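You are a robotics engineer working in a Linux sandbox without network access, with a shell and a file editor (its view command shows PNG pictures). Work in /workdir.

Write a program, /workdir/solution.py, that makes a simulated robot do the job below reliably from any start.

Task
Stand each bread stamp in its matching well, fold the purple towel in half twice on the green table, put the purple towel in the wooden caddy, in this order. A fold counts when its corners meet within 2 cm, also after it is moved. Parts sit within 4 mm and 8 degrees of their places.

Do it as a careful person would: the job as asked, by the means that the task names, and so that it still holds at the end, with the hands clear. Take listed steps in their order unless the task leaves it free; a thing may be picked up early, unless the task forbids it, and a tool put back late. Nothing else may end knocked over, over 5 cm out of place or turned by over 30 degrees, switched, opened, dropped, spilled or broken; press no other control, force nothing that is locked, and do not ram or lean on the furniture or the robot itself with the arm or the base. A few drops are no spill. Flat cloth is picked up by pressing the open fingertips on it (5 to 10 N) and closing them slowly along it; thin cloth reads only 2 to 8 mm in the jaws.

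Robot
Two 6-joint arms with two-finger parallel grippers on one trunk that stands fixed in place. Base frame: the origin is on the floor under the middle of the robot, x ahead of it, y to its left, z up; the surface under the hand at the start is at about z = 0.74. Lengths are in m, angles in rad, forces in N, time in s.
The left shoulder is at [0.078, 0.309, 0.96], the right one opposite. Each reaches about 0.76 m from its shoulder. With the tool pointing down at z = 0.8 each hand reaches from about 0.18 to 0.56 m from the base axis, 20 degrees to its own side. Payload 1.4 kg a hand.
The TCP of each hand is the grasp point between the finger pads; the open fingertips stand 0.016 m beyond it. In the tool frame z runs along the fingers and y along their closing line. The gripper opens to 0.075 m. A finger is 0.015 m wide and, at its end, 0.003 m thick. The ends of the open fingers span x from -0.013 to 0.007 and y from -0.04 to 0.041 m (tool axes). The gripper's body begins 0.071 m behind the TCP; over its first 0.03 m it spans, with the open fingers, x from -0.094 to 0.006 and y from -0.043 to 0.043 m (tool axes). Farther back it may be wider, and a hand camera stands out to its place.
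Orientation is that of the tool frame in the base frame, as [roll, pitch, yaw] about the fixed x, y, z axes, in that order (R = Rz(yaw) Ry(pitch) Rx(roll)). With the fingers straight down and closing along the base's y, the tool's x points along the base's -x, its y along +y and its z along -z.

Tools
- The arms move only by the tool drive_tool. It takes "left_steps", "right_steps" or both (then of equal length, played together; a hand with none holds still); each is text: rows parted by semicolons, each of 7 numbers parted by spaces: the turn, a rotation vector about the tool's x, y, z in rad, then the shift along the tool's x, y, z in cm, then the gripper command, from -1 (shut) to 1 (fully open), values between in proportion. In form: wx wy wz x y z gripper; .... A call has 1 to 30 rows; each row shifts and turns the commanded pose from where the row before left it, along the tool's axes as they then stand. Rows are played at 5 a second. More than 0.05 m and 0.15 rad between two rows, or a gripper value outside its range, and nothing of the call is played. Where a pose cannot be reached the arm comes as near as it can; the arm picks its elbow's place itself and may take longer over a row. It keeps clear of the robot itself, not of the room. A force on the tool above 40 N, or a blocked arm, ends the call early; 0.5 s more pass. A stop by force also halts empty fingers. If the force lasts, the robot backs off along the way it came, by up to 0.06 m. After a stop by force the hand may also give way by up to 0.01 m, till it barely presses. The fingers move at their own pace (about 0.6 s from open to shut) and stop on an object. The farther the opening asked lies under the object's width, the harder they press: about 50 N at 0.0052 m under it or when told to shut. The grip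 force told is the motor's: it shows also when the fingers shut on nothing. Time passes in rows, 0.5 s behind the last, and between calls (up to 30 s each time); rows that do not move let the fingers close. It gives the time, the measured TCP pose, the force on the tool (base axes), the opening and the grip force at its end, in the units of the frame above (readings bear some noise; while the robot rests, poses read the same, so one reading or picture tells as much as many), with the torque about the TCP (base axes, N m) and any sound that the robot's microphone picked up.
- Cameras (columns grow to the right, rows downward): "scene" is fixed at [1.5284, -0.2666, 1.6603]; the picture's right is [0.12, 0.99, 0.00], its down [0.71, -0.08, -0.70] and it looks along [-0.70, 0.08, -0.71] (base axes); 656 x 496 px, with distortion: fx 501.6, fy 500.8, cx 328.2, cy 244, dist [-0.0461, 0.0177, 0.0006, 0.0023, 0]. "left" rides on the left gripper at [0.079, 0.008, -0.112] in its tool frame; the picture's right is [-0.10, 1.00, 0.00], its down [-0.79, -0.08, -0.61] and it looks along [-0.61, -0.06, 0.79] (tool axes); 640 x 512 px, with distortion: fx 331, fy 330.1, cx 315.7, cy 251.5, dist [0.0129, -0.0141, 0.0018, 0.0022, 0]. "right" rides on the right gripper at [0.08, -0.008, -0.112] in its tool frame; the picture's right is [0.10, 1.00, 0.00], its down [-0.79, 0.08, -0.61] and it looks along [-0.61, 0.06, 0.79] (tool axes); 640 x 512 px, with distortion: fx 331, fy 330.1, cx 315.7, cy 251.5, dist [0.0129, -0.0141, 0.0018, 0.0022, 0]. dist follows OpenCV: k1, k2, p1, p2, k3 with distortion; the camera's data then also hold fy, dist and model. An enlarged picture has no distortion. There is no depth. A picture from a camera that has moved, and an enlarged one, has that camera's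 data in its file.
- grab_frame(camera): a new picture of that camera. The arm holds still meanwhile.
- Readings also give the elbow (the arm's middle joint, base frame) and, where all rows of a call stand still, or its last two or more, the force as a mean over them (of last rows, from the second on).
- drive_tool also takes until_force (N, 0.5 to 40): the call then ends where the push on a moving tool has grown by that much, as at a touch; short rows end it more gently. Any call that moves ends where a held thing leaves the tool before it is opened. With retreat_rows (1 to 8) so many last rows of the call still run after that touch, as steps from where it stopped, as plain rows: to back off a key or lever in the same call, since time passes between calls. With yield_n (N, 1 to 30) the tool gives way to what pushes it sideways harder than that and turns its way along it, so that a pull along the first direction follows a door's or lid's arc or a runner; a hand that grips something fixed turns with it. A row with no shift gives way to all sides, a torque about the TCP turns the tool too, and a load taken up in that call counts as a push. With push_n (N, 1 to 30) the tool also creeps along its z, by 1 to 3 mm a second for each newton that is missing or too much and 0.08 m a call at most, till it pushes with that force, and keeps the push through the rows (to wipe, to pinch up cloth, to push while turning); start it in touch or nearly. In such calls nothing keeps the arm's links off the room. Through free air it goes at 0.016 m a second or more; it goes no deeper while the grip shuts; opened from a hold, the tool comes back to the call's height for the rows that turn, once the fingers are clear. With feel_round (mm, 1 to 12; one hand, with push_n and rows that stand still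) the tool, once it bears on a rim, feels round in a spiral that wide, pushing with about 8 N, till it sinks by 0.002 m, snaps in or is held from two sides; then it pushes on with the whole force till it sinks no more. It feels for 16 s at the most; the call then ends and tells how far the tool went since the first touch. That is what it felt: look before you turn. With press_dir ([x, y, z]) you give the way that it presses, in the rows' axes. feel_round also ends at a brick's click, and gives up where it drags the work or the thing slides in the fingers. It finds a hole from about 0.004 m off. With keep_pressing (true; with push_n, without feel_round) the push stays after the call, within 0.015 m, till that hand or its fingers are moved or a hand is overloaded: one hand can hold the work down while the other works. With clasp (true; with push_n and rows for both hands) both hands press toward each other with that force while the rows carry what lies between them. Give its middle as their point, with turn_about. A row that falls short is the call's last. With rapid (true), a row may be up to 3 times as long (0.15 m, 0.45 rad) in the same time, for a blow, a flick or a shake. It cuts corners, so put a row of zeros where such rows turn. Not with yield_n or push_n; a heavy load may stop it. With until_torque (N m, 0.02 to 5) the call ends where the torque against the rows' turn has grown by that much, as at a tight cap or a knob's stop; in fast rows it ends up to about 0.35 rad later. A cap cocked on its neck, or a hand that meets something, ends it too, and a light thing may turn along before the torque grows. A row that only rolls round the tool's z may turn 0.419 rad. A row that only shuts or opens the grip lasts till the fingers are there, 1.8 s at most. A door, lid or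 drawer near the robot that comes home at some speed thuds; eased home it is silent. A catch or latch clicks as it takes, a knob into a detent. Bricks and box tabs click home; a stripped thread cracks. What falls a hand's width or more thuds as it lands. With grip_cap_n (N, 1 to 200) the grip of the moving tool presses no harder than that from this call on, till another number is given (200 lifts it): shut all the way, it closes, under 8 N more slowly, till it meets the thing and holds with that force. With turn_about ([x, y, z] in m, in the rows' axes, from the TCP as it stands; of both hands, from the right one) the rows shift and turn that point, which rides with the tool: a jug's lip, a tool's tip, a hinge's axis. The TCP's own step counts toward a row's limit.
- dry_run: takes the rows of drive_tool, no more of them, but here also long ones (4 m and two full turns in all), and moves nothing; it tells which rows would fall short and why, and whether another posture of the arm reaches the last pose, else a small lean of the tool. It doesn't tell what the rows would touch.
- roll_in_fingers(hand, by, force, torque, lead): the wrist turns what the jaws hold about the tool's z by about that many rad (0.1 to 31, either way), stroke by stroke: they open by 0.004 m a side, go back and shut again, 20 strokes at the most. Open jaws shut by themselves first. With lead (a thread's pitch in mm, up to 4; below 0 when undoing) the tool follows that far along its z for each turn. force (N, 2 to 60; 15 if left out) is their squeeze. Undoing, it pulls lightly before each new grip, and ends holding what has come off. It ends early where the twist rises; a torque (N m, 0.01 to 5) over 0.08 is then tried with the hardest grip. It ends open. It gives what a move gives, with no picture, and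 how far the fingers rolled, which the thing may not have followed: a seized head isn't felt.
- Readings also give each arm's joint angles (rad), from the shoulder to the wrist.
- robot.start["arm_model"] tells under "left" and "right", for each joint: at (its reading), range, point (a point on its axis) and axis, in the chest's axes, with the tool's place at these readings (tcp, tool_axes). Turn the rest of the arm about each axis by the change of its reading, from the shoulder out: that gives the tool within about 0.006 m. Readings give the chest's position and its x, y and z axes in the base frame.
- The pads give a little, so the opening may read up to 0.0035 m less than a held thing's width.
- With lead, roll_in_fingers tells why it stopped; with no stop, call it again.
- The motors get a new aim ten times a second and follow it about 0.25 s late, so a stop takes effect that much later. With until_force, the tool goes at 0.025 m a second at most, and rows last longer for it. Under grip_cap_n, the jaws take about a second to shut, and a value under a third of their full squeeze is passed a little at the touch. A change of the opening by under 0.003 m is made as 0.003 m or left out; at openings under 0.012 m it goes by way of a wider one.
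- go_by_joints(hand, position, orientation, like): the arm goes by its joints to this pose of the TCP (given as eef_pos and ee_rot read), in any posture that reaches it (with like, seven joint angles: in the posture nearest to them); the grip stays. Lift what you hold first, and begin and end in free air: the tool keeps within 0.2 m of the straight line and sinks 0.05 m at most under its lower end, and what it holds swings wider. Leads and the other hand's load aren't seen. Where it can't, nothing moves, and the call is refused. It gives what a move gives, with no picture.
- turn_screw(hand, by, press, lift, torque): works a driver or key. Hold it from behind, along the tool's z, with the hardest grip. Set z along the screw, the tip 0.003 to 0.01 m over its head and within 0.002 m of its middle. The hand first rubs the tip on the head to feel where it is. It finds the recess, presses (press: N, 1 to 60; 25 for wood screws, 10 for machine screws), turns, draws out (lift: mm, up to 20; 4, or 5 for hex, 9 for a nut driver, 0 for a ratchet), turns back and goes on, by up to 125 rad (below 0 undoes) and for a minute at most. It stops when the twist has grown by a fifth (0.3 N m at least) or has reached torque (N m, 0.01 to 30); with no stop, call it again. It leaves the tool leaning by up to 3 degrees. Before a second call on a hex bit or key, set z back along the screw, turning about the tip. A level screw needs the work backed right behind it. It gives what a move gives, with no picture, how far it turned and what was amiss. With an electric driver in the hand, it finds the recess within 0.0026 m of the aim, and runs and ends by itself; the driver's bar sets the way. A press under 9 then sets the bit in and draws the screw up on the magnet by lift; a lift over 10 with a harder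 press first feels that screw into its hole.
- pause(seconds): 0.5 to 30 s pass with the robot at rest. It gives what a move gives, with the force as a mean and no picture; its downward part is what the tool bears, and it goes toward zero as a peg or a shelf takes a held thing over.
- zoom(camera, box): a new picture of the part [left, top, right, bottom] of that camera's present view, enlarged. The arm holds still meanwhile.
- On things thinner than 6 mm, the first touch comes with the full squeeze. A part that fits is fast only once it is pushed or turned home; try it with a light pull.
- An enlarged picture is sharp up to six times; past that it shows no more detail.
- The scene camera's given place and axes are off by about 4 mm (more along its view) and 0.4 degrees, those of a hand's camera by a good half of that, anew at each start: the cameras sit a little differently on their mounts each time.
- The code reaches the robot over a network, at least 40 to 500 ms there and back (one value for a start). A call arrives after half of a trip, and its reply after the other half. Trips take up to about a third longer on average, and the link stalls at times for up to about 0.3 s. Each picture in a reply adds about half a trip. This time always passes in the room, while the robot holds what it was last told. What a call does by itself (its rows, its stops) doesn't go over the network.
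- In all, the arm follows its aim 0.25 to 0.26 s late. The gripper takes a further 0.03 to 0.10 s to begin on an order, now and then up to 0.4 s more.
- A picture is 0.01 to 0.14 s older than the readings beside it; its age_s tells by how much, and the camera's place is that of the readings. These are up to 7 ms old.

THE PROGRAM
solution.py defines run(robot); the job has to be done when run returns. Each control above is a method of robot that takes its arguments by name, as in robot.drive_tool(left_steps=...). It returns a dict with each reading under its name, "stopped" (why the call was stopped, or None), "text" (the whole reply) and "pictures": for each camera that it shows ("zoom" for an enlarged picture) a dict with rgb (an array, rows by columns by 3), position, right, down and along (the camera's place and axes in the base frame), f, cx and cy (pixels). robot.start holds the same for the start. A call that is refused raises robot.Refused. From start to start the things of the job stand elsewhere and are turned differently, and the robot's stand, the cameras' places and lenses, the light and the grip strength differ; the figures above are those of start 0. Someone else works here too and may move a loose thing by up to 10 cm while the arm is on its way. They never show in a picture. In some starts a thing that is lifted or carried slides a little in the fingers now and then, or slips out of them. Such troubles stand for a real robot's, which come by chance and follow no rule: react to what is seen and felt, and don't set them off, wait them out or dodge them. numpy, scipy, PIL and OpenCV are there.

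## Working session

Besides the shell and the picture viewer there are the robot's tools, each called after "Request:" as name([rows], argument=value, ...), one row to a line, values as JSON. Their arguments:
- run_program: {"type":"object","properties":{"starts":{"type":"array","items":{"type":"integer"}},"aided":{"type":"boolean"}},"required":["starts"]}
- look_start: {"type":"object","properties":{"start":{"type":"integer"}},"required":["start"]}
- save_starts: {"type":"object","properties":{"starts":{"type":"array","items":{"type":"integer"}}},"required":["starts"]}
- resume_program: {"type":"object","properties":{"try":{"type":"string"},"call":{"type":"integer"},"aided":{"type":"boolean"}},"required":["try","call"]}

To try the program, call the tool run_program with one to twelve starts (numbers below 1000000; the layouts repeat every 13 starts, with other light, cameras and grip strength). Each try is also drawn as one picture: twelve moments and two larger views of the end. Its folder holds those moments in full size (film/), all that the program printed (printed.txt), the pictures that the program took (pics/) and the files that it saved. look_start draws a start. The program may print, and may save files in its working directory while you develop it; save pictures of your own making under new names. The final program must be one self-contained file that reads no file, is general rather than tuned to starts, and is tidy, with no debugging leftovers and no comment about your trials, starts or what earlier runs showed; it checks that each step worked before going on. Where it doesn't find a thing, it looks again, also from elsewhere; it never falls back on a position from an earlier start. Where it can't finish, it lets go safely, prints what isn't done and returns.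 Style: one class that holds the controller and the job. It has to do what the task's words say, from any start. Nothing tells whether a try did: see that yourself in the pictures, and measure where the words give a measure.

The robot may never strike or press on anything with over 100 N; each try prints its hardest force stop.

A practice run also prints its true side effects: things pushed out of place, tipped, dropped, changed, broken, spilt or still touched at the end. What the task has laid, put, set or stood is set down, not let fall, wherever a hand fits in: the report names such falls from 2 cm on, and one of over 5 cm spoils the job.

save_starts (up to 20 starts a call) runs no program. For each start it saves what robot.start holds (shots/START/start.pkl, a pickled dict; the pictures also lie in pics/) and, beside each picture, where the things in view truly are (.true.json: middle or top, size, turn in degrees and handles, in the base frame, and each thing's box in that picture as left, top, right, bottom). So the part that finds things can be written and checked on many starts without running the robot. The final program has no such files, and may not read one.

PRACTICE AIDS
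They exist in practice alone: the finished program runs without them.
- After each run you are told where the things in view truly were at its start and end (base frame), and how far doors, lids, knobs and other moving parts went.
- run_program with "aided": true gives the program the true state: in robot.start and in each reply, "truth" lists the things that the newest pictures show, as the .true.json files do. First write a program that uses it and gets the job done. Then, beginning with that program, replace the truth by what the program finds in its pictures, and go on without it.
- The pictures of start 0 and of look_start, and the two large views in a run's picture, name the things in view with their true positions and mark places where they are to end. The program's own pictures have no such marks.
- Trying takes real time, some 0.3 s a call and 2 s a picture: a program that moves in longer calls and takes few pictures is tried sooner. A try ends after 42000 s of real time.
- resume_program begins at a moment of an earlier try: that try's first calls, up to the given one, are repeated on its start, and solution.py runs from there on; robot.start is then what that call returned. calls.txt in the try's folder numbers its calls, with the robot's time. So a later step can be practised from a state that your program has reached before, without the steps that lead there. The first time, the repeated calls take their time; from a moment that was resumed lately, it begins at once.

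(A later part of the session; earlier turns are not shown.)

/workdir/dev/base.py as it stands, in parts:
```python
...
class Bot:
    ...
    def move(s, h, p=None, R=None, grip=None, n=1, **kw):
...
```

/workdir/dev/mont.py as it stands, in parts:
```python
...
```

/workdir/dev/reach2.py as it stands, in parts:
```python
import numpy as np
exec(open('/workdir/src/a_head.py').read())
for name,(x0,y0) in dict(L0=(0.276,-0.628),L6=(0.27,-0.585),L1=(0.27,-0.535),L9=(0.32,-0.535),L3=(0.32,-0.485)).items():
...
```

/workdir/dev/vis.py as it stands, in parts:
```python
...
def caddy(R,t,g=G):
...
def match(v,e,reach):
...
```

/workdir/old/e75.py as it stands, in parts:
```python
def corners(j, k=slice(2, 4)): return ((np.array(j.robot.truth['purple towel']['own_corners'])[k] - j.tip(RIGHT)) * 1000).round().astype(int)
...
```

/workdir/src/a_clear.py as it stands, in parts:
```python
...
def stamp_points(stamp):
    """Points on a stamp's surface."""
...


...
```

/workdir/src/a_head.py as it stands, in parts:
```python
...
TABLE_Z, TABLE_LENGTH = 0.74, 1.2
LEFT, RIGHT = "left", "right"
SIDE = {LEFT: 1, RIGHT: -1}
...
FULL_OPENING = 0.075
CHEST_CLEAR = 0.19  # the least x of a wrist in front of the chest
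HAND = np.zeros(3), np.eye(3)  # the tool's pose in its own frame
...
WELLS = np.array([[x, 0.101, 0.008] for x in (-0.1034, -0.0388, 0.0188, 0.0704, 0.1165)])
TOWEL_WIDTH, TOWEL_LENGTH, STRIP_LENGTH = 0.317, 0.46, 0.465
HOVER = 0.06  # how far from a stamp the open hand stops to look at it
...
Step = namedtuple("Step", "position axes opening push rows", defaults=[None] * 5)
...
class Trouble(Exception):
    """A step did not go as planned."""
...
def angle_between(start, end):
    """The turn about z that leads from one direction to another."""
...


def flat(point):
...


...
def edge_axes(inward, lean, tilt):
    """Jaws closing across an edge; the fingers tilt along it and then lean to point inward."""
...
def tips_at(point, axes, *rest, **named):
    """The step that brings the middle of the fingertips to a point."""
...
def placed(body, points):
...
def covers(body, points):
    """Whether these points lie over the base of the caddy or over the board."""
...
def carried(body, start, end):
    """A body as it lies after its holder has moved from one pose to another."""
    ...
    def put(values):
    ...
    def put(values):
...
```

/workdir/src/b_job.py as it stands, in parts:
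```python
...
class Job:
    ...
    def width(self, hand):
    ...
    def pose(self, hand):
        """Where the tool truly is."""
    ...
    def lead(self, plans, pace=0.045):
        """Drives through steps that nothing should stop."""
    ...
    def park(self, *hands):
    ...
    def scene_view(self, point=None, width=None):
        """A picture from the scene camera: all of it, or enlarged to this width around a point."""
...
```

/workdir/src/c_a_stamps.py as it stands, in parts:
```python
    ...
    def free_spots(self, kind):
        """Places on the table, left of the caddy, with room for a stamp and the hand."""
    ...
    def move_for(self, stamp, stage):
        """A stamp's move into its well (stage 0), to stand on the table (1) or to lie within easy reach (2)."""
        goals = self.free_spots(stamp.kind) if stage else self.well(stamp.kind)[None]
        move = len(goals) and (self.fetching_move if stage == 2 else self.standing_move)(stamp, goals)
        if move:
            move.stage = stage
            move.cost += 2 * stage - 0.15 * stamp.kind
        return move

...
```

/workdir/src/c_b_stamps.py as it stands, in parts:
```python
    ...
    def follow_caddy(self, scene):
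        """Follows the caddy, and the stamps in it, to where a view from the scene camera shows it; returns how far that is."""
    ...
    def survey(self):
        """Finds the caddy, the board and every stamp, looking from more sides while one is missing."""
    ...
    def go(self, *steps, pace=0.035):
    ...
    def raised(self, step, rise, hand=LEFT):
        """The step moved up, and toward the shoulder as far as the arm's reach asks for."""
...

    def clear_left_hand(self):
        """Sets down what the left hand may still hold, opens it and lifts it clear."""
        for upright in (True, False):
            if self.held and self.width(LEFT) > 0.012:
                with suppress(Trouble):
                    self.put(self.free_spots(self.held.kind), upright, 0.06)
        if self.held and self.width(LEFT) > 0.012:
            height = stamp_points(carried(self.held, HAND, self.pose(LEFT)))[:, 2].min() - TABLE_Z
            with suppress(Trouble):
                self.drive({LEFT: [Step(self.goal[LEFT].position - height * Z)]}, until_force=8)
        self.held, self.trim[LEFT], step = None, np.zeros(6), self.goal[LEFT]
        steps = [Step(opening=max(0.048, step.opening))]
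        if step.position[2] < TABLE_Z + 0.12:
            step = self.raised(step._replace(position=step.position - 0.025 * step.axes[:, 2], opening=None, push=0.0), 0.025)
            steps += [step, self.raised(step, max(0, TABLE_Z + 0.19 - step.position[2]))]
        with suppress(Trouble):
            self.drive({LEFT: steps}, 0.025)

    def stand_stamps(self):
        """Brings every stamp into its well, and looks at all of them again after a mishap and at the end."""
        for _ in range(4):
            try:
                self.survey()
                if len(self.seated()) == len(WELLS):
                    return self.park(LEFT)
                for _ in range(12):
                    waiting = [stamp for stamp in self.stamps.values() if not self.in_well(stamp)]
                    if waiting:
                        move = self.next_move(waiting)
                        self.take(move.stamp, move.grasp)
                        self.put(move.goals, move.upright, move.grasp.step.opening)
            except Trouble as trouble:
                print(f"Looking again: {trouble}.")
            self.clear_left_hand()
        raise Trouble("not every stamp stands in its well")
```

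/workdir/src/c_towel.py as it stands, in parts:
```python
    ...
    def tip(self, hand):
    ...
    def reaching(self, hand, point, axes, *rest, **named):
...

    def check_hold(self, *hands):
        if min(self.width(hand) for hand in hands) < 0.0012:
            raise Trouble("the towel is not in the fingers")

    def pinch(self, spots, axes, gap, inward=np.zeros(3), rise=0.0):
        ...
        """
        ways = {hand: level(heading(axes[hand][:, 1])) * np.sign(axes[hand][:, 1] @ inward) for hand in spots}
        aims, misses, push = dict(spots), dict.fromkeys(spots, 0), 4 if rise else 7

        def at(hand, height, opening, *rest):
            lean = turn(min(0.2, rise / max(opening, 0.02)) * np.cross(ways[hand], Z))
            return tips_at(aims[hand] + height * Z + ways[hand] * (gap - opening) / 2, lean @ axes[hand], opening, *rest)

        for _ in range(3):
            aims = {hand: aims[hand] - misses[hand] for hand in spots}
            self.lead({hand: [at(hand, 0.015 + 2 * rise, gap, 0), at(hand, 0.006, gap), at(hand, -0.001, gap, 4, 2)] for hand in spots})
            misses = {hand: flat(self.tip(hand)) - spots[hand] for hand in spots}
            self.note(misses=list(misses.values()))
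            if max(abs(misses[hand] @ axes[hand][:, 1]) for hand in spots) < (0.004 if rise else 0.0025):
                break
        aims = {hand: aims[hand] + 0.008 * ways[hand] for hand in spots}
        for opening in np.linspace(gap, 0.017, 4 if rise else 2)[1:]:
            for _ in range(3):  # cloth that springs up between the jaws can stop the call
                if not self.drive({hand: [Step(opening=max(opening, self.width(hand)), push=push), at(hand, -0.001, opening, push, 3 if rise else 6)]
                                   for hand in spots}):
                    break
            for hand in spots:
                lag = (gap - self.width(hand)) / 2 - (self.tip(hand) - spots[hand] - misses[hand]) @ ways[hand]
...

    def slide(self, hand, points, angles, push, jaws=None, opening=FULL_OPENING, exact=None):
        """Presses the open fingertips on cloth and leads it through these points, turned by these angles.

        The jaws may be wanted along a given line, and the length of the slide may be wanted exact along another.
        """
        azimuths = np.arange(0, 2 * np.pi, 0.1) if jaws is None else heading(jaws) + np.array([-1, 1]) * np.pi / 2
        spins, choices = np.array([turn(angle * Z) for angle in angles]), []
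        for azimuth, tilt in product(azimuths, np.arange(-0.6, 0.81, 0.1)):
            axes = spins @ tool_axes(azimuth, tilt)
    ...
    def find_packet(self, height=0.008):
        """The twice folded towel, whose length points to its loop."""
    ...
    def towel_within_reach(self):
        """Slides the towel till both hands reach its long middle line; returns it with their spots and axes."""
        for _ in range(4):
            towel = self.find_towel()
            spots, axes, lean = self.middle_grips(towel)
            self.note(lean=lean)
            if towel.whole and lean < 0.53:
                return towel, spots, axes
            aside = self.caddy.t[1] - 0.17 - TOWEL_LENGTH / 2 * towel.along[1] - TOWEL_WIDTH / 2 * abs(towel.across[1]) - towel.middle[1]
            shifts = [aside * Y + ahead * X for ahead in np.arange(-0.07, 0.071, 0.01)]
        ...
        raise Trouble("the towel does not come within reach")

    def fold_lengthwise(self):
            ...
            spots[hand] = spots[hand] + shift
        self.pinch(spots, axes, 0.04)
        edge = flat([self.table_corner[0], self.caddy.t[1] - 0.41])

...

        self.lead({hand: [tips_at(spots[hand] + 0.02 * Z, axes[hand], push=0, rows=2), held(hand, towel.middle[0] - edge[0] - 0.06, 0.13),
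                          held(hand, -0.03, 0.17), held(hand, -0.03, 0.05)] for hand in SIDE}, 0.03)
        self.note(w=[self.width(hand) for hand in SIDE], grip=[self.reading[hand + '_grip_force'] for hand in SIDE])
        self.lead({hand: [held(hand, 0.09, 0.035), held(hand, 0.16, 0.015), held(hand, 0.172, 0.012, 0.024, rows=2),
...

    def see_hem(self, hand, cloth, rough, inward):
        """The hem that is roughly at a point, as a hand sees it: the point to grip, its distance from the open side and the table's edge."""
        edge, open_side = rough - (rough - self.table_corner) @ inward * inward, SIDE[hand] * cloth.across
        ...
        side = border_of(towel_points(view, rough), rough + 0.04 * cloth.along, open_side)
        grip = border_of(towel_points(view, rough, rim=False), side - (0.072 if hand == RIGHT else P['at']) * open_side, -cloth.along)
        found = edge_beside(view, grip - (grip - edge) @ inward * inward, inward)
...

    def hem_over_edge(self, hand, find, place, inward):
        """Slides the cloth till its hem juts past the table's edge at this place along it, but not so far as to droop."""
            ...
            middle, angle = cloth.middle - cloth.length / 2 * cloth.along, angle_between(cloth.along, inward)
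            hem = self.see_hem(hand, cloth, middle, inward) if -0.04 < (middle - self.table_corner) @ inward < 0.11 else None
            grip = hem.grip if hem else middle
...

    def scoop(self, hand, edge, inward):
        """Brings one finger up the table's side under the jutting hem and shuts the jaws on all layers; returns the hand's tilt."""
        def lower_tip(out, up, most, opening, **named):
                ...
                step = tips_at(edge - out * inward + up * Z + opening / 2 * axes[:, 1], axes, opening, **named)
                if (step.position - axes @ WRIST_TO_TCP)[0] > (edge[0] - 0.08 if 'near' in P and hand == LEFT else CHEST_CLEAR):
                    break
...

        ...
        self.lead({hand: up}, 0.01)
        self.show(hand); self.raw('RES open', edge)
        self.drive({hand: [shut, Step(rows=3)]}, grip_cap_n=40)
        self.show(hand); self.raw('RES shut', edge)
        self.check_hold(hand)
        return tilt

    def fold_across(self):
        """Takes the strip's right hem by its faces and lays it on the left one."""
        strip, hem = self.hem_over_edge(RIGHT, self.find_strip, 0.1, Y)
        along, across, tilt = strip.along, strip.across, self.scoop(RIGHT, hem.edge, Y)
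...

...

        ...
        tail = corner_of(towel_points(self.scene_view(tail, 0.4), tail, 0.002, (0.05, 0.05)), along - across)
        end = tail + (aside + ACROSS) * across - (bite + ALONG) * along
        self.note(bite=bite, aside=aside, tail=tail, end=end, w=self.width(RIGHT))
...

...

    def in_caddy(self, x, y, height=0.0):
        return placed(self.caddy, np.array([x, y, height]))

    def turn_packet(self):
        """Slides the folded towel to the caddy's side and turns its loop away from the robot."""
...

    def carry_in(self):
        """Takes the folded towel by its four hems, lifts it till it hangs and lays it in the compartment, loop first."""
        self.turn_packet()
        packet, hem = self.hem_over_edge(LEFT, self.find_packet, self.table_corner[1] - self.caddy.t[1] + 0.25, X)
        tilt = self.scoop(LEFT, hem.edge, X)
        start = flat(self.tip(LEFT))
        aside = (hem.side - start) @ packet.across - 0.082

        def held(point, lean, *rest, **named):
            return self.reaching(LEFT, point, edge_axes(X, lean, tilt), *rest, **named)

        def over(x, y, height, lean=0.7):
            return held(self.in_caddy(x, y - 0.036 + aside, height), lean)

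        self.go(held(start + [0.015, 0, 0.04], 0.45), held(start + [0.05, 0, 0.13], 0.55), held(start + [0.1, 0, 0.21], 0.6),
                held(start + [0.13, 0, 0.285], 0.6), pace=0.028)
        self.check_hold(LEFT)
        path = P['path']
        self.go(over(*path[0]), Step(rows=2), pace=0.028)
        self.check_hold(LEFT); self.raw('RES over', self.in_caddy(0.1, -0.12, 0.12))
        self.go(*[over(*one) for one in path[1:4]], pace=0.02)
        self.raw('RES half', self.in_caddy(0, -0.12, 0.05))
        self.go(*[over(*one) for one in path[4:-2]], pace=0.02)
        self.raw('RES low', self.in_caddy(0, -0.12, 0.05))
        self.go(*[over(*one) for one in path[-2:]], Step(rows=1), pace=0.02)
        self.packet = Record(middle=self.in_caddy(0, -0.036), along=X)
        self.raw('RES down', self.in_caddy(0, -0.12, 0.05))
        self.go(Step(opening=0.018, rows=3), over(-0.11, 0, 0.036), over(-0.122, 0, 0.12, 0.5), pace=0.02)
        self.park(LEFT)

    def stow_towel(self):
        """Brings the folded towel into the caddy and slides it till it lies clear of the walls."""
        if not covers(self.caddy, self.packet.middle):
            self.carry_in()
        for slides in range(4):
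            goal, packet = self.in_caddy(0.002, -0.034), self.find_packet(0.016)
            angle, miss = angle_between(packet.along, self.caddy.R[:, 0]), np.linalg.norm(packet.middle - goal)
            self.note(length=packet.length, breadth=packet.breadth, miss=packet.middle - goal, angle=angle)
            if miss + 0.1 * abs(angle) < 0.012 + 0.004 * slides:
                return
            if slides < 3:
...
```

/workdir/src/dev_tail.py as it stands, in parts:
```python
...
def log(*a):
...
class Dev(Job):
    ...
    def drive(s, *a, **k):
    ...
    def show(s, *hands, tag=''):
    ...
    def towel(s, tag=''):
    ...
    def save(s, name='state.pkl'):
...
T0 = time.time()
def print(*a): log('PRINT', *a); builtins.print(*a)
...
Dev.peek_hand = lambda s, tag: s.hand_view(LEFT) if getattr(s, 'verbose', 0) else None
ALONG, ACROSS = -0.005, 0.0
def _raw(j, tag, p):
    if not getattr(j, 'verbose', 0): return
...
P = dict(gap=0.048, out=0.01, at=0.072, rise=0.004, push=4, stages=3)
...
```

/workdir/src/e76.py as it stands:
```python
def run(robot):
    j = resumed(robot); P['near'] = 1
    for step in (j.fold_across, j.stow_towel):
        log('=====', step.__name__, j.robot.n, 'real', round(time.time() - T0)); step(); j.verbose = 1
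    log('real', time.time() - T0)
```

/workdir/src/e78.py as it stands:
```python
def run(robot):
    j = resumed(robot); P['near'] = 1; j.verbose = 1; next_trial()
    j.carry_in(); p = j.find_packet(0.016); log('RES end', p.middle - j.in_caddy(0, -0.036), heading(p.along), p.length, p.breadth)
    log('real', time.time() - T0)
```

```bash
cd /workdir; cp -r src old/src_0045; python - <<'EOF'
import re
p='src/c_towel.py'; s=open(p).read()
a=s.index('    def check_hold(self'); b=s.index('    def slide(self')
s=s[:a]+'''    def holds_cloth(self, hand):
        return self.goal[hand].opening == 0 and 0.0012 < self.width(hand) < 0.02

    def check_hold(self, *hands):
        if not all(map(self.holds_cloth, hands)):
            raise Trouble("the towel is not in the fingers")

    def pinch(self, hands, spots, axes):
        """Presses the open fingertips on the cloth and closes them along it."""
        aims, misses = dict(spots), dict.fromkeys(hands, 0)

        def at(hand, height, *rest):
            return tips_at(aims[hand] + height * Z, axes[hand], *rest)

        for _ in range(3):
            aims = {hand: aims[hand] - misses[hand] for hand in hands}
            self.lead({hand: [at(hand, 0.015, 0.04, 0), at(hand, 0.006), at(hand, -0.001, 0.04, 4, 2)] for hand in hands})
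            misses = {hand: flat(self.tip(hand)) - spots[hand] for hand in hands}
            self.note(misses=list(misses.values()))
            if max(abs(misses[hand] @ axes[hand][:, 1]) for hand in hands) < 0.0025:
                break
        for _ in range(3):  # cloth that springs up between the jaws can stop the call
            if not self.drive({hand: [Step(opening=max(0.017, self.width(hand)), push=7), at(hand, -0.001, 0.017, 7, 6)] for hand in hands}):
                break
        self.drive({hand: [at(hand, -0.001, 0.0, 7), Step(rows=3)] for hand in hands}, grip_cap_n=40)
        self.note(w=[self.width(hand) for hand in hands], grip=[self.reading[hand + '_grip_force'] for hand in hands])
        for _ in range(3):
            weak = [hand for hand in hands if self.reading[hand + "_grip_force"] < 10]
            if weak:
                self.drive({hand: [tips_at(flat(self.tip(hand)), axes[hand], push=0)] for hand in hands})
                self.drive({hand: [Step(opening=self.width(hand) + 0.004), Step(opening=0.0), Step(rows=2)] for hand in weak})
                self.note(w=[self.width(hand) for hand in hands], grip=[self.reading[hand + '_grip_force'] for hand in hands])

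'''+s[b:]
s=s.replace('''        self.pinch(spots, axes, 0.04)
        edge =''','''        for _ in range(3):
            empty = [hand for hand in SIDE if not self.holds_cloth(hand)]
            if empty:
                self.pinch(empty, spots, axes)
                self.lead({hand: [tips_at(spots[hand] + 0.02 * Z, axes[hand], push=0, rows=2)] for hand in empty})
        self.check_hold(*SIDE)
        edge =''')
s=s.replace('''        self.lead({hand: [tips_at(spots[hand] + 0.02 * Z, axes[hand], push=0, rows=2), held(hand, towel.middle[0] - edge[0] - 0.06, 0.13),
                          held(hand, -0.03, 0.17), held(hand, -0.03, 0.05)] for hand in SIDE}, 0.03)
''','''        self.lead({hand: [held(hand, towel.middle[0] - edge[0] - 0.06, 0.13), held(hand, -0.03, 0.17), held(hand, -0.03, 0.05)] for hand in SIDE}, 0.03)
        self.check_hold(*SIDE)
''')
s=s.replace('def see_hem(self, hand, cloth, rough, inward):','def see_hem(self, hand, cloth, rough, inward, inset):')
s=s.replace('''"""The hem that is roughly at a point, as a hand sees it: the point to grip, its distance from the open side and the table's edge."""''','''"""Points on the hem that is roughly here, inset from its open side, on that side and on the table's edge, as a hand sees them."""''')
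s=s.replace("(0.072 if hand == RIGHT else P['at'])","inset")
s=s.replace('def hem_over_edge(self, hand, find, place, inward):','def hem_over_edge(self, hand, find, place, inward, inset):')
s=s.replace('self.see_hem(hand, cloth, middle, inward)','self.see_hem(hand, cloth, middle, inward, inset)')
s=s.replace("(edge[0] - 0.08 if 'near' in P and hand == LEFT else CHEST_CLEAR)","CHEST_CLEAR")
s=s.replace("self.find_strip, 0.1, Y)","self.find_strip, 0.1, Y, 0.072)")
s=s.replace("end = tail + (aside + ACROSS) * across - (bite + ALONG) * along","end = tail + aside * across - (bite - 0.005) * along")
s=s.replace("        self.show(hand); self.raw('RES open', edge)\n","").replace("        self.show(hand); self.raw('RES shut', edge)\n","        self.raw('RES shut', edge)\n")
a=s.index('    def carry_in(self')
s=s[:a]+'''    def carry_in(self):
        """Takes the folded towel by its four hems, lifts it till it hangs and lays it in the compartment, loop first.

        It is held near its four loose corners. A swing to the side spreads out the closed corner, which droops.
        """
        self.turn_packet()
        packet, hem = self.hem_over_edge(LEFT, self.find_packet, self.table_corner[1] - self.caddy.t[1] + 0.25, X, 0.055)
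        self.follow_caddy(self.scene_view(self.caddy.t, 0.62))
        tilt = self.scoop(LEFT, hem.edge, X)
        start = flat(self.tip(LEFT))
        aside = (hem.side - start) @ packet.across - 0.082

        def held(point, lean):
            return self.reaching(LEFT, point, edge_axes(X, lean, tilt))

        def over(x, y, height, lean=0.7):
            return held(self.in_compartment(x, y + aside, height), lean)

        self.go(held(start + [0.015, 0, 0.04], 0.45), held(start + [0.05, 0, 0.13], 0.55), held(start + [0.1, 0, 0.21], 0.6),
                held(start + [0.13, 0, 0.285], 0.6), pace=0.028)
        self.check_hold(LEFT)
        self.go(over(0.113, 0.005, 0.285), Step(rows=2), pace=0.028)
        self.check_hold(LEFT)
        self.raw('RES over', self.in_compartment(0.1, -0.09, 0.12))
        self.go(over(0.113, 0.01, 0.24), over(0.078, 0.03, 0.2), over(0.023, 0.055, 0.145), pace=0.02)
        self.raw('RES half', self.in_compartment(0, -0.09, 0.05))
        self.go(over(-0.027, 0.06, 0.095), pace=0.02)
        self.raw('RES low', self.in_compartment(0, -0.09, 0.05))
        self.go(over(-0.057, 0.036, 0.06), over(-0.072, 0.003, 0.03), Step(rows=1), pace=0.02)
        self.packet = Record(middle=self.in_compartment(0, 0), along=X)
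        self.raw('RES down', self.in_compartment(0, -0.09, 0.05))
        self.go(Step(opening=0.018, rows=3), over(-0.108, 0.003, 0.036), over(-0.122, 0, 0.12, 0.5), pace=0.02)
        self.park(LEFT)

    def stow_towel(self):
        """Brings the folded towel into the caddy and slides it till it lies between the walls."""
        if not covers(self.caddy, self.packet.middle):
            self.carry_in()
        for slides in range(4):
            goal, packet = self.in_compartment(0, 0), self.find_packet(0.016)
            sides = np.array([packet.length * packet.along, packet.breadth * packet.across])
            jut = (abs((packet.middle - goal) @ self.caddy.R) + abs(sides @ self.caddy.R).sum(0) / 2)[:2] - COMPARTMENT
            angle = angle_between(packet.along, self.caddy.R[:, 0])
            self.note(length=packet.length, breadth=packet.breadth, miss=packet.middle - goal, angle=angle, jut=jut)
            if jut.max() < 0.005 + 0.004 * slides:
                return
            if slides < 3:
                self.slide(LEFT, np.array([packet.middle, goal]) + 0.011 * Z, [0, 1.1 * angle], 7)
        raise Trouble("the towel does not lie flat in the caddy")

    # ---- the job

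    def let_go(self):
        """Sets down what the hands hold, opens them and brings them to rest."""
        holding = [hand for hand in SIDE if self.holds_cloth(hand) and self.held is None and self.tip(hand)[2] > TABLE_Z + 0.04]
        with suppress(Trouble):
            if holding:
                self.drive({hand: [Step(self.goal[hand].position + (TABLE_Z + 0.04 - self.tip(hand)[2]) * Z)] for hand in holding}, until_force=15)
        for hand in SIDE:
            self.clear_hand(hand)
        with suppress(Trouble):
            self.park(*SIDE)

    def attempt(self, step):
        """Does a step of the job, beginning anew after a mishap; returns whether it got done."""
        for _ in range(3):
            try:
                step()
                return True
            except (Trouble, self.robot.Refused) as trouble:
                print(f"Stopped: {trouble}.")
                self.let_go()
        return False

    def run(self):
        steps = [("finding the caddy", self.calibrate), ("standing the stamps in their wells", self.stand_stamps),
                 ("the towel's first fold", self.fold_lengthwise), ("the towel's second fold", self.fold_across),
                 ("putting the towel in the caddy", self.stow_towel), ("the last check of the stamps", self.stand_stamps)]
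        while steps and self.attempt(steps[0][1]):
            steps.pop(0)
        print("Not done: " + ", ".join(name for name, _ in steps) + "." if steps else "Done.")
'''
s=s.replace('''    def in_caddy(self, x, y, height=0.0):
        return placed(self.caddy, np.array([x, y, height]))''','''    def in_compartment(self, x, y, height=0.0):
        return placed(self.caddy, np.array([x, y - 0.036, height]))''')
open(p,'w').write(s)

p='src/c_b_stamps.py'; s=open(p).read()
a=s.index('    def clear_left_hand(self'); b=s.index('    def stand_stamps(self')
s=s[:a]+'''    def set_stamp_down(self):
        """Puts a stamp that the left hand may still hold on the table, if need be right where it is."""
        for upright in (True, False):
            if self.held and self.width(LEFT) > 0.012:
                with suppress(Trouble):
                    self.put(self.free_spots(self.held.kind), upright, 0.06)
        if self.held and self.width(LEFT) > 0.012:
            height = stamp_points(carried(self.held, HAND, self.pose(LEFT)))[:, 2].min() - TABLE_Z
            with suppress(Trouble):
                self.drive({LEFT: [Step(self.goal[LEFT].position - height * Z)]}, until_force=8)
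        self.held = None

    def clear_hand(self, hand):
        """Opens a hand as far as it takes to let go, and lifts it clear."""
        self.trim[hand], step = np.zeros(6), self.goal[hand]
        steps = [Step(opening=max(step.opening, min(FULL_OPENING, self.width(hand) + 0.018)))]
        if step.position[2] < TABLE_Z + 0.12:
            step = self.raised(step._replace(position=step.position - 0.025 * step.axes[:, 2], opening=None, push=0.0), 0.025, hand)
            steps += [step, self.raised(step, max(0, TABLE_Z + 0.19 - step.position[2]), hand)]
        with suppress(Trouble):
            self.drive({hand: steps}, 0.025)

'''+s[b:]
s=s.replace("        for _ in range(4):\n            try:\n                self.survey()","        for _ in range(4):\n            try:\n                self.survey()")
s=s.replace("            self.clear_left_hand()\n","            self.set_stamp_down()\n            self.clear_hand(LEFT)\n")
open(p,'w').write(s)

p='src/c_towel.py'; s=open(p).read()
s=s.replace('''        holding = [hand for hand in SIDE if self.holds_cloth(hand) and self.held is None and self.tip''','''        self.set_stamp_down()
        holding = [hand for hand in SIDE if self.holds_cloth(hand) and self.tip''')
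open(p,'w').write(s)

p='src/a_head.py'; s=open(p).read()
s=s.replace("TOWEL_WIDTH, TOWEL_LENGTH,","COMPARTMENT = 0.138, 0.096  # half the length and the breadth of the towel's place in the caddy\nTOWEL_WIDTH, TOWEL_LENGTH,",1)
open(p,'w').write(s)
p='src/c_a_stamps.py'; s=open(p).read()
s=s.replace("            move.stage = stage\n","")
open(p,'w').write(s)
p='src/dev_tail.py'; s=open(p).read()
s=s.replace("ALONG, ACROSS = -0.005, 0.0\n","")
s+='''def _attempt(s, step):
    log('=====', step.__name__, s.robot.n, 't', s.reading['clock'], 'real', round(time.time() - T0))
    if s.overview is not None: s.save()
    return Job.attempt(s, step)
Dev.attempt = _attempt
'''
open(p,'w').write(s)
EOF
cat > src/release.py <<'EOF'
"""Builds the final solution.py: the sources without the development lines."""
import re, ast, glob, os
os.chdir('/workdir/src')
text = ''.join(open(f).read() for f in ['a_head.py', 'a_stamps.py', 'a_clear.py', 'b_job.py'] + sorted(glob.glob('c_*.py')))
lines = [l for l in text.split('\n') if not re.match(r'\s*self\.(note|show|raw|peek)\(|\s*self\.fit_log', l)]
text = '\n'.join(lines).rstrip('\n') + '\n\n\ndef run(robot):\n    Job(robot).run()\n'
ast.parse(text)
assert not re.search(r"\bP\[|\.note\(|\.raw\(|\.show\(|log\(\'", text)
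open('../solution.py', 'w').write(text)
print(len(text.split('\n')), 'lines')
EOF
cat > src/e80.py <<'EOF'
def run(robot):
    j = Dev(robot); j.verbose = 1; j.run(); log('real', time.time() - T0)
EOF
mv src/e76.py src/e77.py src/e78.py old/; python src/release.py; python -m pyflakes solution.py 2>&1 | head; sh src/build.sh e80.py; grep -n "stage" src/*.py | head -20; cat src/l.sh src/st.sh src/cl.sh src/res.sh
```

```text
1594 lines
python3.13: No module named pyflakes
src/a_head.py:61:# A stage of a move: the TCP's pose, the jaws' opening, a downward push in N and the least number of
src/b_job.py:43:        for stage in zip(*plans.values()):
src/b_job.py:45:            for hand, wish in zip(plans, stage):
src/c_a_stamps.py:89:    def move_for(self, stamp, stage):
src/c_a_stamps.py:90:        """A stamp's move into its well (stage 0), to stand on the table (1) or to lie within easy reach (2)."""
src/c_a_stamps.py:91:        goals = self.free_spots(stamp.kind) if stage else self.well(stamp.kind)[None]
src/c_a_stamps.py:92:        move = len(goals) and (self.fetching_move if stage == 2 else self.standing_move)(stamp, goals)
src/c_a_stamps.py:94:            move.cost += 2 * stage - 0.15 * stamp.kind
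src/c_a_stamps.py:100:        for stage in range(3):
src/c_a_stamps.py:101:            if min([move.cost for move in moves], default=np.inf) > 2 * stage:
src/c_a_stamps.py:102:                moves += filter(None, [self.move_for(stamp, stage) for stamp in stamps if stage < 2 or stamp.R[2, 2] <= 0.7])
src/dev_tail.py:112:P = dict(gap=0.048, out=0.01, at=0.072, rise=0.004, push=4, stages=3)
#!/bin/sh
# log + montage of the last K pictures of the last run
cd /workdir; date; d=$(ls -dtr runs/* | tail -1); echo $d; grep -v "${SKIP:-routes\|caddy_share}" $d/log.txt | sed 's/  */ /g; s/ 0\. \]/]/g; s/loop,closed,up //' | cut -c1-190 | tail -${4:-60}; grep -A30 Traceback $d/printed.txt | grep -v '\^\|~~' | cut -c1-160 | tail -5
python dev/mont.py a ${2:-4} ${3:-0.6} $(ls $d/pics/*.png | tail -${1:-12})
#!/bin/sh
cd /workdir; date; for d in $(ls -d runs/* | tail -${1:-1}); do echo "== $d $(tail -n 1 $d/calls.txt)"; grep -v "${SKIP:-routes\|values}" $d/log.txt | sed 's/  */ /g' | cut -c1-170; grep -A30 Traceback $d/printed.txt | grep -v '\^\|~~' | cut -c1-160 | tail -7; done
#!/bin/sh
# compact cloth log
cd /workdir; date; for d in $(ls -dtr runs/* | tail -${1:-1}); do echo "== $d $(tail -n 1 $d/calls.txt)"; grep 'TOWEL seen\|TOWEL turned\|lack 0.0.* back\|lack -0.0.* back\|drift\| off \[\[.*w \|PRINT\|length.*angle\|TEXT' $d/log.txt | grep -v 'open 0.[12][0-9]* *XX' | sed 's/  */ /g; s/TOWEL seen //; s/\[\[0.*\]\] 1-0/1-0/; s/ note //; s/loop,closed,up //; s/ 0\. \]/]/g' | awk '{k=$0; sub(/^#[0-9]+/,"",k); if (k!=p) print; p=k}' | cut -c1-130; grep -A30 Traceback $d/printed.txt | grep -v '\^\|~~' | cut -c1-160 | tail -3; done
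#!/bin/sh
# results of last N trials + montage of their last K pictures
cd /workdir; date; F=""; for d in $(ls -dtr runs/* | tail -${1:-1}); do echo "== $d $(grep TRIAL $d/log.txt)"; grep 'RES\|PRINT\|TEXT' $d/log.txt | tr -d '\n' | sed 's/  */ /g; s/RES/\n/g; s/$/\n/' | cut -c1-200; grep -A30 Traceback $d/printed.txt | grep -v '\^\|~~' | cut -c1-160 | tail -3; F="$F $(ls $d/pics/*.png | tail -${2:-2})"; done
python dev/mont.py a ${3:-4} ${4:-0.6} $F
```

Request:
run_program(starts=[13], aided=true)

```text
start 13: the program ran to its end; ended at 369 s after 198 calls; force stops 0; side effects: none; picture: runs/116_start13/film.png
truly, at the start (base frame, m): wooden caddy middle [0.476, 0.097, 0.755], turned 89.0 degrees; smallest bread stamp middle [0.487, 0.3, 0.796], turned 90.0 degrees; small bread stamp middle [0.647, 0.314, 0.796], turned 8.0 degrees; medium bread stamp middle [0.314, 0.441, 0.757], turned -160.0 degrees; large bread stamp middle [0.426, 0.3, 0.796], turned 90.0 degrees; largest bread stamp middle [0.559, 0.333, 0.796], turned -11.0 degrees; purple towel middle [0.459, -0.414, 0.74], its own corners [[0.664, -0.215, 0.741], [0.353, -0.155, 0.742], [0.262, -0.606, 0.741], [0.573, -0.655, 0.715]], 100% lying open; green table top [0.67, -0.03, 0.74], turned 90.0 degrees; wooden caddy top [0.476, 0.061, 0.748], turned 89.0 degrees; stamp board middle [0.49, 0.3, 0.745], turned 90.0 degrees
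truly, at the end (base frame, m): wooden caddy middle [0.476, 0.097, 0.755], turned 89.0 degrees; smallest bread stamp middle [0.594, 0.195, 0.794], turned 119.0 degrees; small bread stamp middle [0.548, 0.196, 0.794], turned 28.0 degrees; medium bread stamp middle [0.497, 0.196, 0.794], turned -46.0 degrees; large bread stamp middle [0.439, 0.198, 0.794], turned 60.0 degrees; largest bread stamp middle [0.374, 0.198, 0.794], turned -81.0 degrees; purple towel middle [0.481, 0.07, 0.753], its own corners [[0.382, -0.013, 0.749], [0.385, -0.021, 0.75], [0.385, -0.018, 0.752], [0.385, -0.022, 0.755]], 26% lying open; green table top [0.67, -0.03, 0.74], turned 90.0 degrees; wooden caddy top [0.476, 0.061, 0.748], turned 89.0 degrees; stamp board middle [0.49, 0.3, 0.745], turned 90.0 degrees
truly, parts that move: noodle machine crank turns from 0 (shut) to 360 (open) degrees: -0 at the start, -0 to -0 on the way, -0 at the end
Done.
```

```bash
cd /workdir; SKIP='routes\|values\|settle\|held\|note.*fix\|note.*over' sh src/st.sh 1 | cut -c1-190
```

```text
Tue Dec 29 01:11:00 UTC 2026
== runs/116_start13 198 369.2 s drive_tool
===== _calibrate 0 t 0.0 real 0
CAL off [ 0.0026 -0.0013 0. ] yaw -0.015012592096596986 corner [ 0.2726 -0.6383 0.74 ] chi 0.41 83 [ -1 -1 1 86 -18 -22 22 3 -5 0 0 1 1 -1 0] [ 0 1 2 32 16 28 7 0 -2 1 -1
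===== stand_stamps 20 t 37.6 real 85
 note #21 caddy_share 0.9016 moved [-0.0001 -0. 0. ] shift [2 0] score 0.8015000224113464
 note #23 kind 0 score 0.951 seated 0.0048 off [-0.0012 0.0028 0.0037]
 note #23 kind 4 score 0.7824 seated 0.0183 off [0.0016 0.001 0.0044]
 note #23 kind 3 score 0.9629 seated 0.1715 off [-0.0081 0.0048 -0.0005]
 note #23 kind 2 score 0.7568 seated 0.1821 off [ 0.0025 -0.0008 -0.0048]
 note #23 kind 1 score 1.0923 seated 0.0745 off [ 0.0013 -0.0005 -0.0046]
SURVEY board [-0.2 2.2 -5. ] 0.1 0.0
 found #23 t 43.4 kind 0 est-true [-0. 0.3 -0. ] tilt 0.0 0 true-well [184.9 133.5 2. ] w 0.075
 found #23 t 43.4 kind 4 est-true [-0.6 0.1 -0. ] tilt 0.0 0 true-well [-107. 103.8 2. ] w 0.075
 found #23 t 43.4 kind 3 est-true [ 0.4 0.6 -0. ] tilt 0.0 0 true-well [ 99.1 117.1 2. ] w 0.075
 found #23 t 43.4 kind 2 est-true [-0.3 -0.9 0.4] tilt 97.2 97 true-well [-182.3 243.3 -37. ] w 0.075
 found #23 t 43.4 kind 1 est-true [-0.6 -0.2 -0. ] tilt 0.0 0 true-well [-12.7 101.4 2. ] w 0.075
TAKE #23 4 cost 0.03 0.066 az -83 tilt 22 real 99
 note #25 seen 0.6222 count 56 shift [ 0.0008 0.0037 -0.0011] way [ 0.0007 -0.0043 1. ]
 release az -53 tilt 19
 SET #39 t 73.0 kind 4 est-true [ 0. 0.2 -0. ] tilt 0.0 0 true-well [-0. -0.2 0. ] w 0.0478
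TAKE #39 3 cost 0.11 0.066 az -17 tilt 28 real 168
 note #41 seen 0.9434 count 100 shift [0.0035 0.0027 0.0011] way [-0.0066 -0.0035 1. ]
 release az 2 tilt 26
 SET #52 t 92.0 kind 3 est-true [-0.1 0.9 -0. ] tilt 0.0 0 true-well [ 0.1 -0.9 0. ] w 0.0477
TAKE #52 1 cost 0.01 0.066 az 24 tilt 18 real 220
 note #54 seen 0.93 count 93 shift [0.0011 0.0039 0.0001] way [ 0.0013 -0.0034 1. ]
 release az -5 tilt 19
 SET #66 t 110.6 kind 1 est-true [-0.3 0.6 -0. ] tilt 0.0 0 true-well [ 0.3 -0.6 0. ] w 0.0478
TAKE #66 0 cost 0.01 0.066 az -10 tilt 19 real 260
 note #68 seen 0.9244 count 110 shift [ 0.0019 0.0029 -0.0003] way [-0.0074 -0.0058 1. ]
 release az -80 tilt 20
 SET #79 t 130.3 kind 0 est-true [ 0.1 1.5 -0. ] tilt 0.0 0 true-well [-0.1 -1.5 0. ] w 0.0478
TAKE #79 2 cost 0.63 0.066 az 101 tilt -32 real 299
 note #81 seen 0.7431 count 107 shift [-0.0034 0.0099 0.0025] way [-0.1785 0.9764 -0.1219]
 release az -79 tilt 65
 SET #95 t 159.4 kind 2 est-true [-0.7 1.7 -0. ] tilt 0.0 0 true-well [ 0.7 -1.7 0. ] w 0.0483
 note #97 caddy_share 0.9023 moved [ 0.0001 -0.0001 0. ] shift [2 0] score 0.6837000250816345
 note #99 kind 0 score 0.0043 seated 0.4718 off [ 0. -0.0006 -0. ]
 note #99 kind 4 score 0.027 seated 0.9453 off [ 0.0003 -0.0001 -0.0014]
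 note #99 kind 3 score 0.0795 seated 0.558 off [-0.0004 -0.0012 -0.001 ]
 note #99 kind 2 score 0.1849 seated 0.8008 off [-0.0003 -0.0004 0.0001]
 note #99 kind 1 score 0.046 seated 0.7624 off [-0.0003 -0.0009 -0.0006]
SURVEY board [-0.7 -0.1 -5. ] 0.1 0.0
 found #99 t 167.9 kind 0 est-true [-0.9 1.5 -0. ] tilt 0.0 0 true-well [ 0.9 -1.5 0. ] w 0.075
 found #99 t 167.9 kind 4 est-true [ 0. 0.2 -0. ] tilt 0.0 0 true-well [-0. -0.2 0. ] w 0.075
 found #99 t 167.9 kind 3 est-true [-0.1 0.9 -0. ] tilt 0.0 0 true-well [ 0.1 -0.9 0. ] w 0.075
 found #99 t 167.9 kind 2 est-true [-0.7 1.7 -0. ] tilt 0.0 0 true-well [ 0.7 -1.7 0. ] w 0.075
 found #99 t 167.9 kind 1 est-true [-0.3 0.6 -0. ] tilt 0.0 0 true-well [ 0.3 -0.6 0. ] w 0.075
===== fold_lengthwise 100 t 173.9 real 407
TOWEL flat #101 [[0.664, -0.215, 0.741], [0.353, -0.155, 0.742], [0.262, -0.606, 0.741], [0.573, -0.655, 0.715]] 1-0, 2-3 [-311 60 1] [-311 49 26] top 0.744 open 1.0
 found [ 0.4726 -0.4167 0.74 ] [ 0.463 -0.4078 0.7348] -0.16156962747192954 False
 note #101 lean 3.1416
 note #101 slide [ 0. 0. -1.] jaws [0.1609 0.987 0. ] shift [-0.07 0.0898 0. ] angle 0
TOWEL flat #107 [[0.596, -0.125, 0.741], [0.285, -0.064, 0.742], [0.255, -0.515, 0.67], [0.504, -0.577, 0.741]] 1-0, 2-3 [-311 61 1] [-249 62 -71] top 0.746 open 0.96
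 found [ 0.398 -0.3196 0.74 ] [ 0.41 -0.3202 0.7235] -0.1974680833705608 True
 note #107 lean 0.44
 note #109 shift [-0.001 -0.009 0. ] score 0.9192000031471252
 note #110 shift [-0.01 -0.002 0. ] score 0.9049000144004822
 note #111 misses [[-0.0011 0.0016 0. ]
 [-0.0013 -0.0002 0. ]]
 note #113 w [0.0019 0.0019] grip [45.2 49.9]
 note #115 w [0.0019 0.0019] grip [45. 50.3]
TOWEL seen #118 [[0.302, -0.077, 0.741], [0.29, -0.084, 0.743], [0.299, -0.541, 0.743], [0.296, -0.537, 0.741]] 1-0, 2-3 [-12 -7 2] [ 3 -4 2] top 0.757 open 0.53
===== fold_across 118 t 212.5 real 562
TOWEL seen #119 [[0.302, -0.077, 0.741], [0.29, -0.084, 0.743], [0.299, -0.541, 0.743], [0.296, -0.537, 0.741]] 1-0, 2-3 [-12 -7 2] [ 3 -4 2] top 0.757 open 0.53
 note #121 rough [ 0.3721 -0.5497 0.74 ] side [ 0.287 -0.5123 0.74 ] hem [ 0.36 -0.5436 0.74 ] edge [ 0.36 -0.6334 0.74 ]
 note #121 length 0.465 breadth 0.1507 angle -0.0314 short 0.1073 aside -0.0005
 note #121 slide [ 0. 0. -1.] jaws [1. 0. 0.] shift [ 0.0042 -0.1076 0. ] angle -0.0314
 note #124 lack 0.0033
 note #125 lack 0.0013
 note #126 lack -0.0008
TOWEL seen #129 [[0.312, -0.183, 0.741], [0.3, -0.189, 0.743], [0.298, -0.646, 0.741], [0.295, -0.642, 0.74]] 1-0, 2-3 [-12 -6 2] [ 3 -4 1] top 0.757 open 0.52
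 note #131 rough [ 0.3703 -0.656 0.74 ] side [ 0.2873 -0.616 0.74 ] hem [ 0.3593 -0.651 0.74 ] edge [ 0.3593 -0.6332 0.74 ]
 note #131 length 0.465 breadth 0.1502 angle -0.0008 short -0.0003 aside -0.0023
0.5700000000000003 #133 r t 237.5 [ 0.3484 -0.6152 0.7474] err [ 0.3 -0.9 3.1] [-0.4 0.1 -0.2] dq [ 1. -15. 12. -9. 4. 8.] F [-2.5, 8.4, 2.1] w 0.072 0.0
RES shut #136 tip [ 359. -629. 755.] [ 312 -186 741] [ 300 -192 743] [ 301 -646 763] [ 299 -646 751] top 0.768 w 0.0026
 note #138 bite 0.0178 aside 0.0744 tail [ 0.301 -0.1943 0.74 ] end [ 0.3754 -0.207 0.74 ] w 0.0026
 note #139 miss [ 0.0015 -0.0004 0.0185] w 0.0026
TOWEL seen #142 at [ 0.312 -0.185 0.741] loop,closed,up [ 1 -4 6] [-6 0 2] [ 7 -12 2] max 17 top 0.767 open 0.27
===== stow_towel 142 t 253.6 real 904
TOWEL seen #143 at [ 0.312 -0.185 0.741] loop,closed,up [ 1 -4 6] [-6 0 2] [ 7 -12 2] max 17 top 0.767 open 0.27
 note #143 length 0.2487 breadth 0.1738 miss [-0.0355 -0.1475 0. ] angle 1.7951
 note #143 slide [ 0. 0. -1.] jaws [0.7055 0.7087 0. ] shift [0.0355 0.1475 0. ] angle 1.8551
TOWEL seen #149 at [ 0.321 -0.252 0.741] loop,closed,up [ 2 -4 6] [-5 -1 2] [ 7 -11 2] max 16 top 0.767 open 0.27
 note #149 length 0.2362 breadth 0.1634 miss [-0.0088 -0.0093 0. ] angle -0.1436
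TOWEL seen #150 at [ 0.321 -0.252 0.741] loop,closed,up [ 2 -4 6] [-5 -1 2] [ 7 -11 2] max 16 top 0.767 open 0.27
 note #152 rough [ 0.2883 -0.18 0.74 ] side [ 0.3406 -0.2675 0.74 ] hem [ 0.3057 -0.2167 0.74 ] edge [ 0.271 -0.2167 0.74 ]
 note #152 length 0.2398 breadth 0.1641 angle -0.1354 short 0.0522 aside 0.0257
 note #152 slide [ 0.5646 0. -0.8253] jaws [0. 1. 0.] shift [-0.0459 0.0108 0. ] angle -0.1354
 note #155 lack 0.0055
 note #156 lack 0.0031
 note #157 lack 0.0014
 note #158 lack 0.0014
TOWEL seen #162 at [ 0.269 -0.233 0.741] loop,closed,up [ 2 -5 6] [-6 -1 2] [ 6 -11 2] max 16 top 0.767 open 0.27
 note #164 rough [ 0.2426 -0.1536 0.74 ] side [ 0.2824 -0.2506 0.74 ] hem [ 0.2576 -0.1956 0.74 ] edge [ 0.2707 -0.1956 0.74 ]
 note #164 length 0.2418 breadth 0.1677 angle 0.0019 short 0.0044 aside -0.0007
 note #165 caddy_share 0.9195 moved [0.0002 0. 0. ] shift [0 0] score 0.6644999980926514
0.27 #167 l t 304.2 [ 0.2903 -0.1875 0.7493] err [-0.2 0.9 4.5] [ 0.1 0.9 -0.3] dq [ -5. -16. 5. 15. -19. -3.] F [-4.1, 7.3, 3.3] w 0.0722 0.5
RES shut #170 tip [ 275. -195. 748.] [ 260 -232 751] [ 265 -243 748] [ 261 -235 762] [ 266 -238 768] top 0.772 w 0.0038
RES over #173 tip [ 594. 40. 1021.] [ 570 6 1010] [ 574 -10 1019] [ 575 -4 1035] [ 576 -6 1039] top 1.044 w 0.0038
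RES half #175 tip [504. 89. 879.] [482 56 868] [489 40 880] [487 47 893] [488 45 897] top 0.901 w 0.0038
RES low #177 tip [455. 96. 830.] [432 67 819] [440 48 830] [439 54 846] [440 52 849] top 0.853 w 0.0038
RES down #179 tip [407. 41. 769.] [402 0 770] [405 -9 775] [393 -1 785] [393 -2 788] top 0.793 w 0.0038
TOWEL seen #182 at [ 0.403 -0.004 0.749] loop,closed,up [-10 -3 2] [-9 1 0] [ 2 -7 4] max 14 top 0.788 open 0.25
 note #182 length 0.2425 breadth 0.1906 miss [0.0092 0.0131 0. ] angle 0.1532 jut [0.0053 0.0299]
 note #182 slide [ 0. 0. -1.] jaws [0.6313 0.7756 0. ] shift [-0.0092 -0.0131 -0. ] angle 0.1685
TOWEL seen #188 at [ 0.387 -0.013 0.749] loop,closed,up [ 2 -8 6] [ 2 -4 3] [ 3 -8 1] max 10 top 0.789 open 0.26
 note #188 length 0.2354 breadth 0.1859 miss [0.0065 0.0103 0. ] angle -0.0698 jut [-0.0078 0.0154]
 note #188 slide [ 0. 0. -1.] jaws [0.4646 0.8855 0. ] shift [-0.0065 -0.0103 -0. ] angle -0.0767
TOWEL seen #194 at [ 0.382 -0.013 0.749] loop,closed,up [ 2 -9 6] [ 2 -5 3] [ 2 -8 1] max 11 top 0.785 open 0.26
 note #194 length 0.2387 breadth 0.1905 miss [0.0064 0.0079 0. ] angle -0.0168 jut [-0.0108 0.0092]
===== stand_stamps 194 t 358.1 real 1629
 note #195 caddy_share 0.9257 moved [-0. -0.0002 0. ] shift [0 0] score 0.6969000101089478
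 note #197 kind 0 score 0.017 seated 0.4573 off [ 0.0002 -0.0005 -0.0003]
 note #197 kind 4 score 0.022 seated 1.0106 off [ 0.0009 -0.0001 -0.0009]
 note #197 kind 3 score 0.0609 seated 0.5853 off [-0.0003 -0.0012 -0.0008]
 note #197 kind 2 score 0.0701 seated 0.8288 off [-0.0001 -0.0005 -0. ]
 note #197 kind 1 score 0.0924 seated 0.6483 off [-0.0001 -0.0012 -0.0006]
SURVEY board [-0.5 -0.1 -5. ] 0.1 0.0
 found #197 t 362.8 kind 0 est-true [ 0.1 1.5 -0. ] tilt 0.0 0 true-well [-0.1 -1.5 0. ] w 0.075
 found #197 t 362.8 kind 4 est-true [ 0. 1.2 -0. ] tilt 0.0 0 true-well [-0. -1.2 0. ] w 0.075
 found #197 t 362.8 kind 3 est-true [-0.1 0.9 -0. ] tilt 0.0 0 true-well [ 0.1 -0.9 0. ] w 0.075
 found #197 t 362.8 kind 2 est-true [-0.7 1.7 -0. ] tilt 0.0 0 true-well [ 0.7 -1.7 0. ] w 0.075
 found #197 t 362.8 kind 1 est-true [-0.3 0.6 -0. ] tilt 0.0 0 true-well [ 0.3 -0.6 0. ] w 0.075
PRINT Done.
real 1665.9261724948883
```

View /workdir/runs/116_start13/film.png

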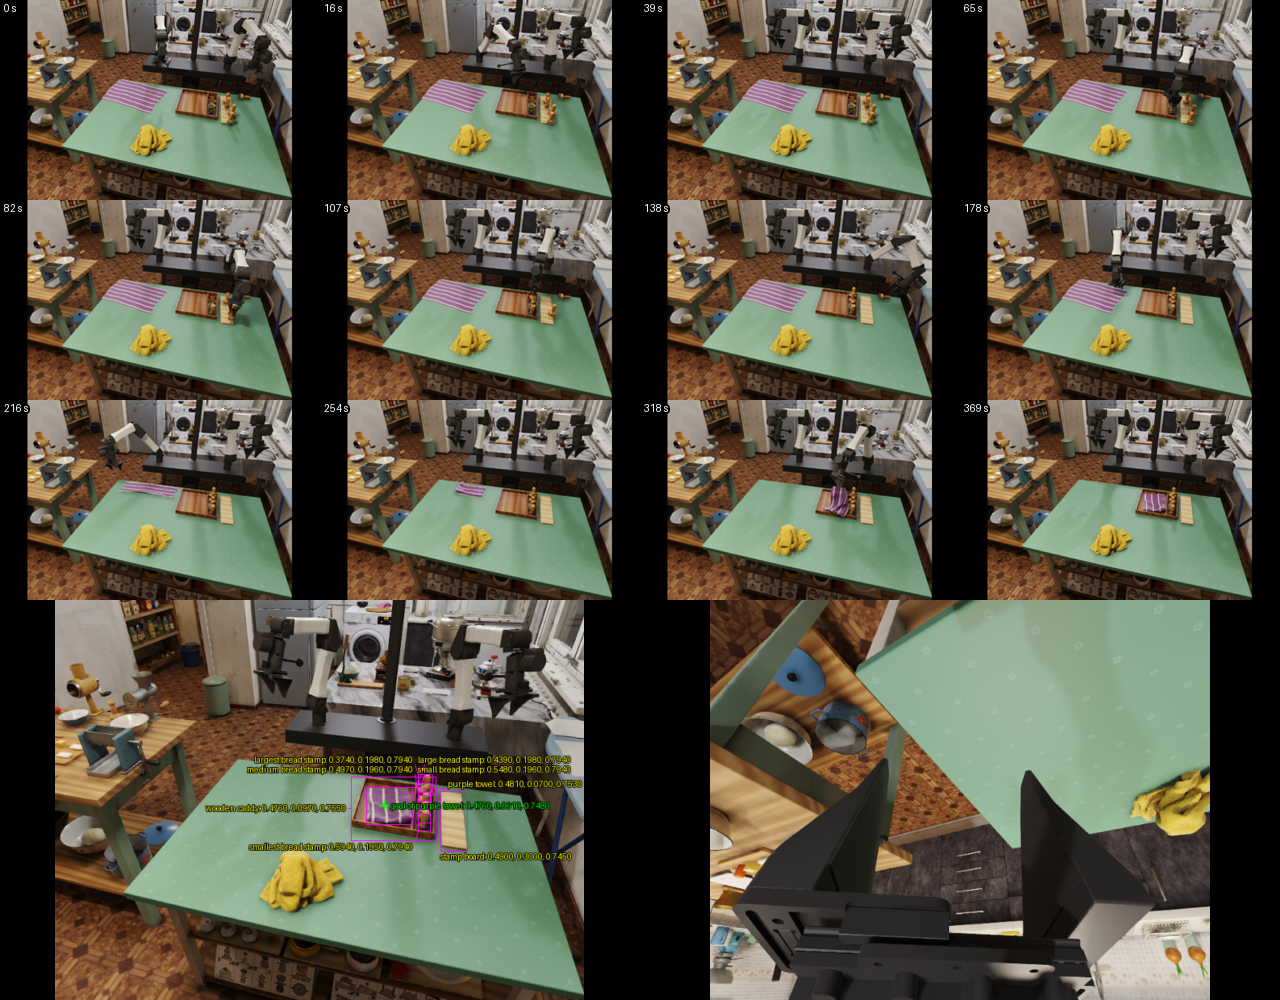

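```bash
cd /workdir; d=runs/116_start13; ls $d/pics | tail -16 | tr '\n' ' '; python dev/mont.py a 4 0.62 $(ls $d/pics/*.png | tail -12)
```

```text
207_zoom.json 207_zoom.png 209_zoom.json 209_zoom.png 211_zoom.json 211_zoom.png 214_zoom.json 214_zoom.png 221_zoom.json 221_zoom.png 228_zoom.json 228_zoom.png 229_zoom.json 229_zoom.png 231_left.json 231_left.png 
```

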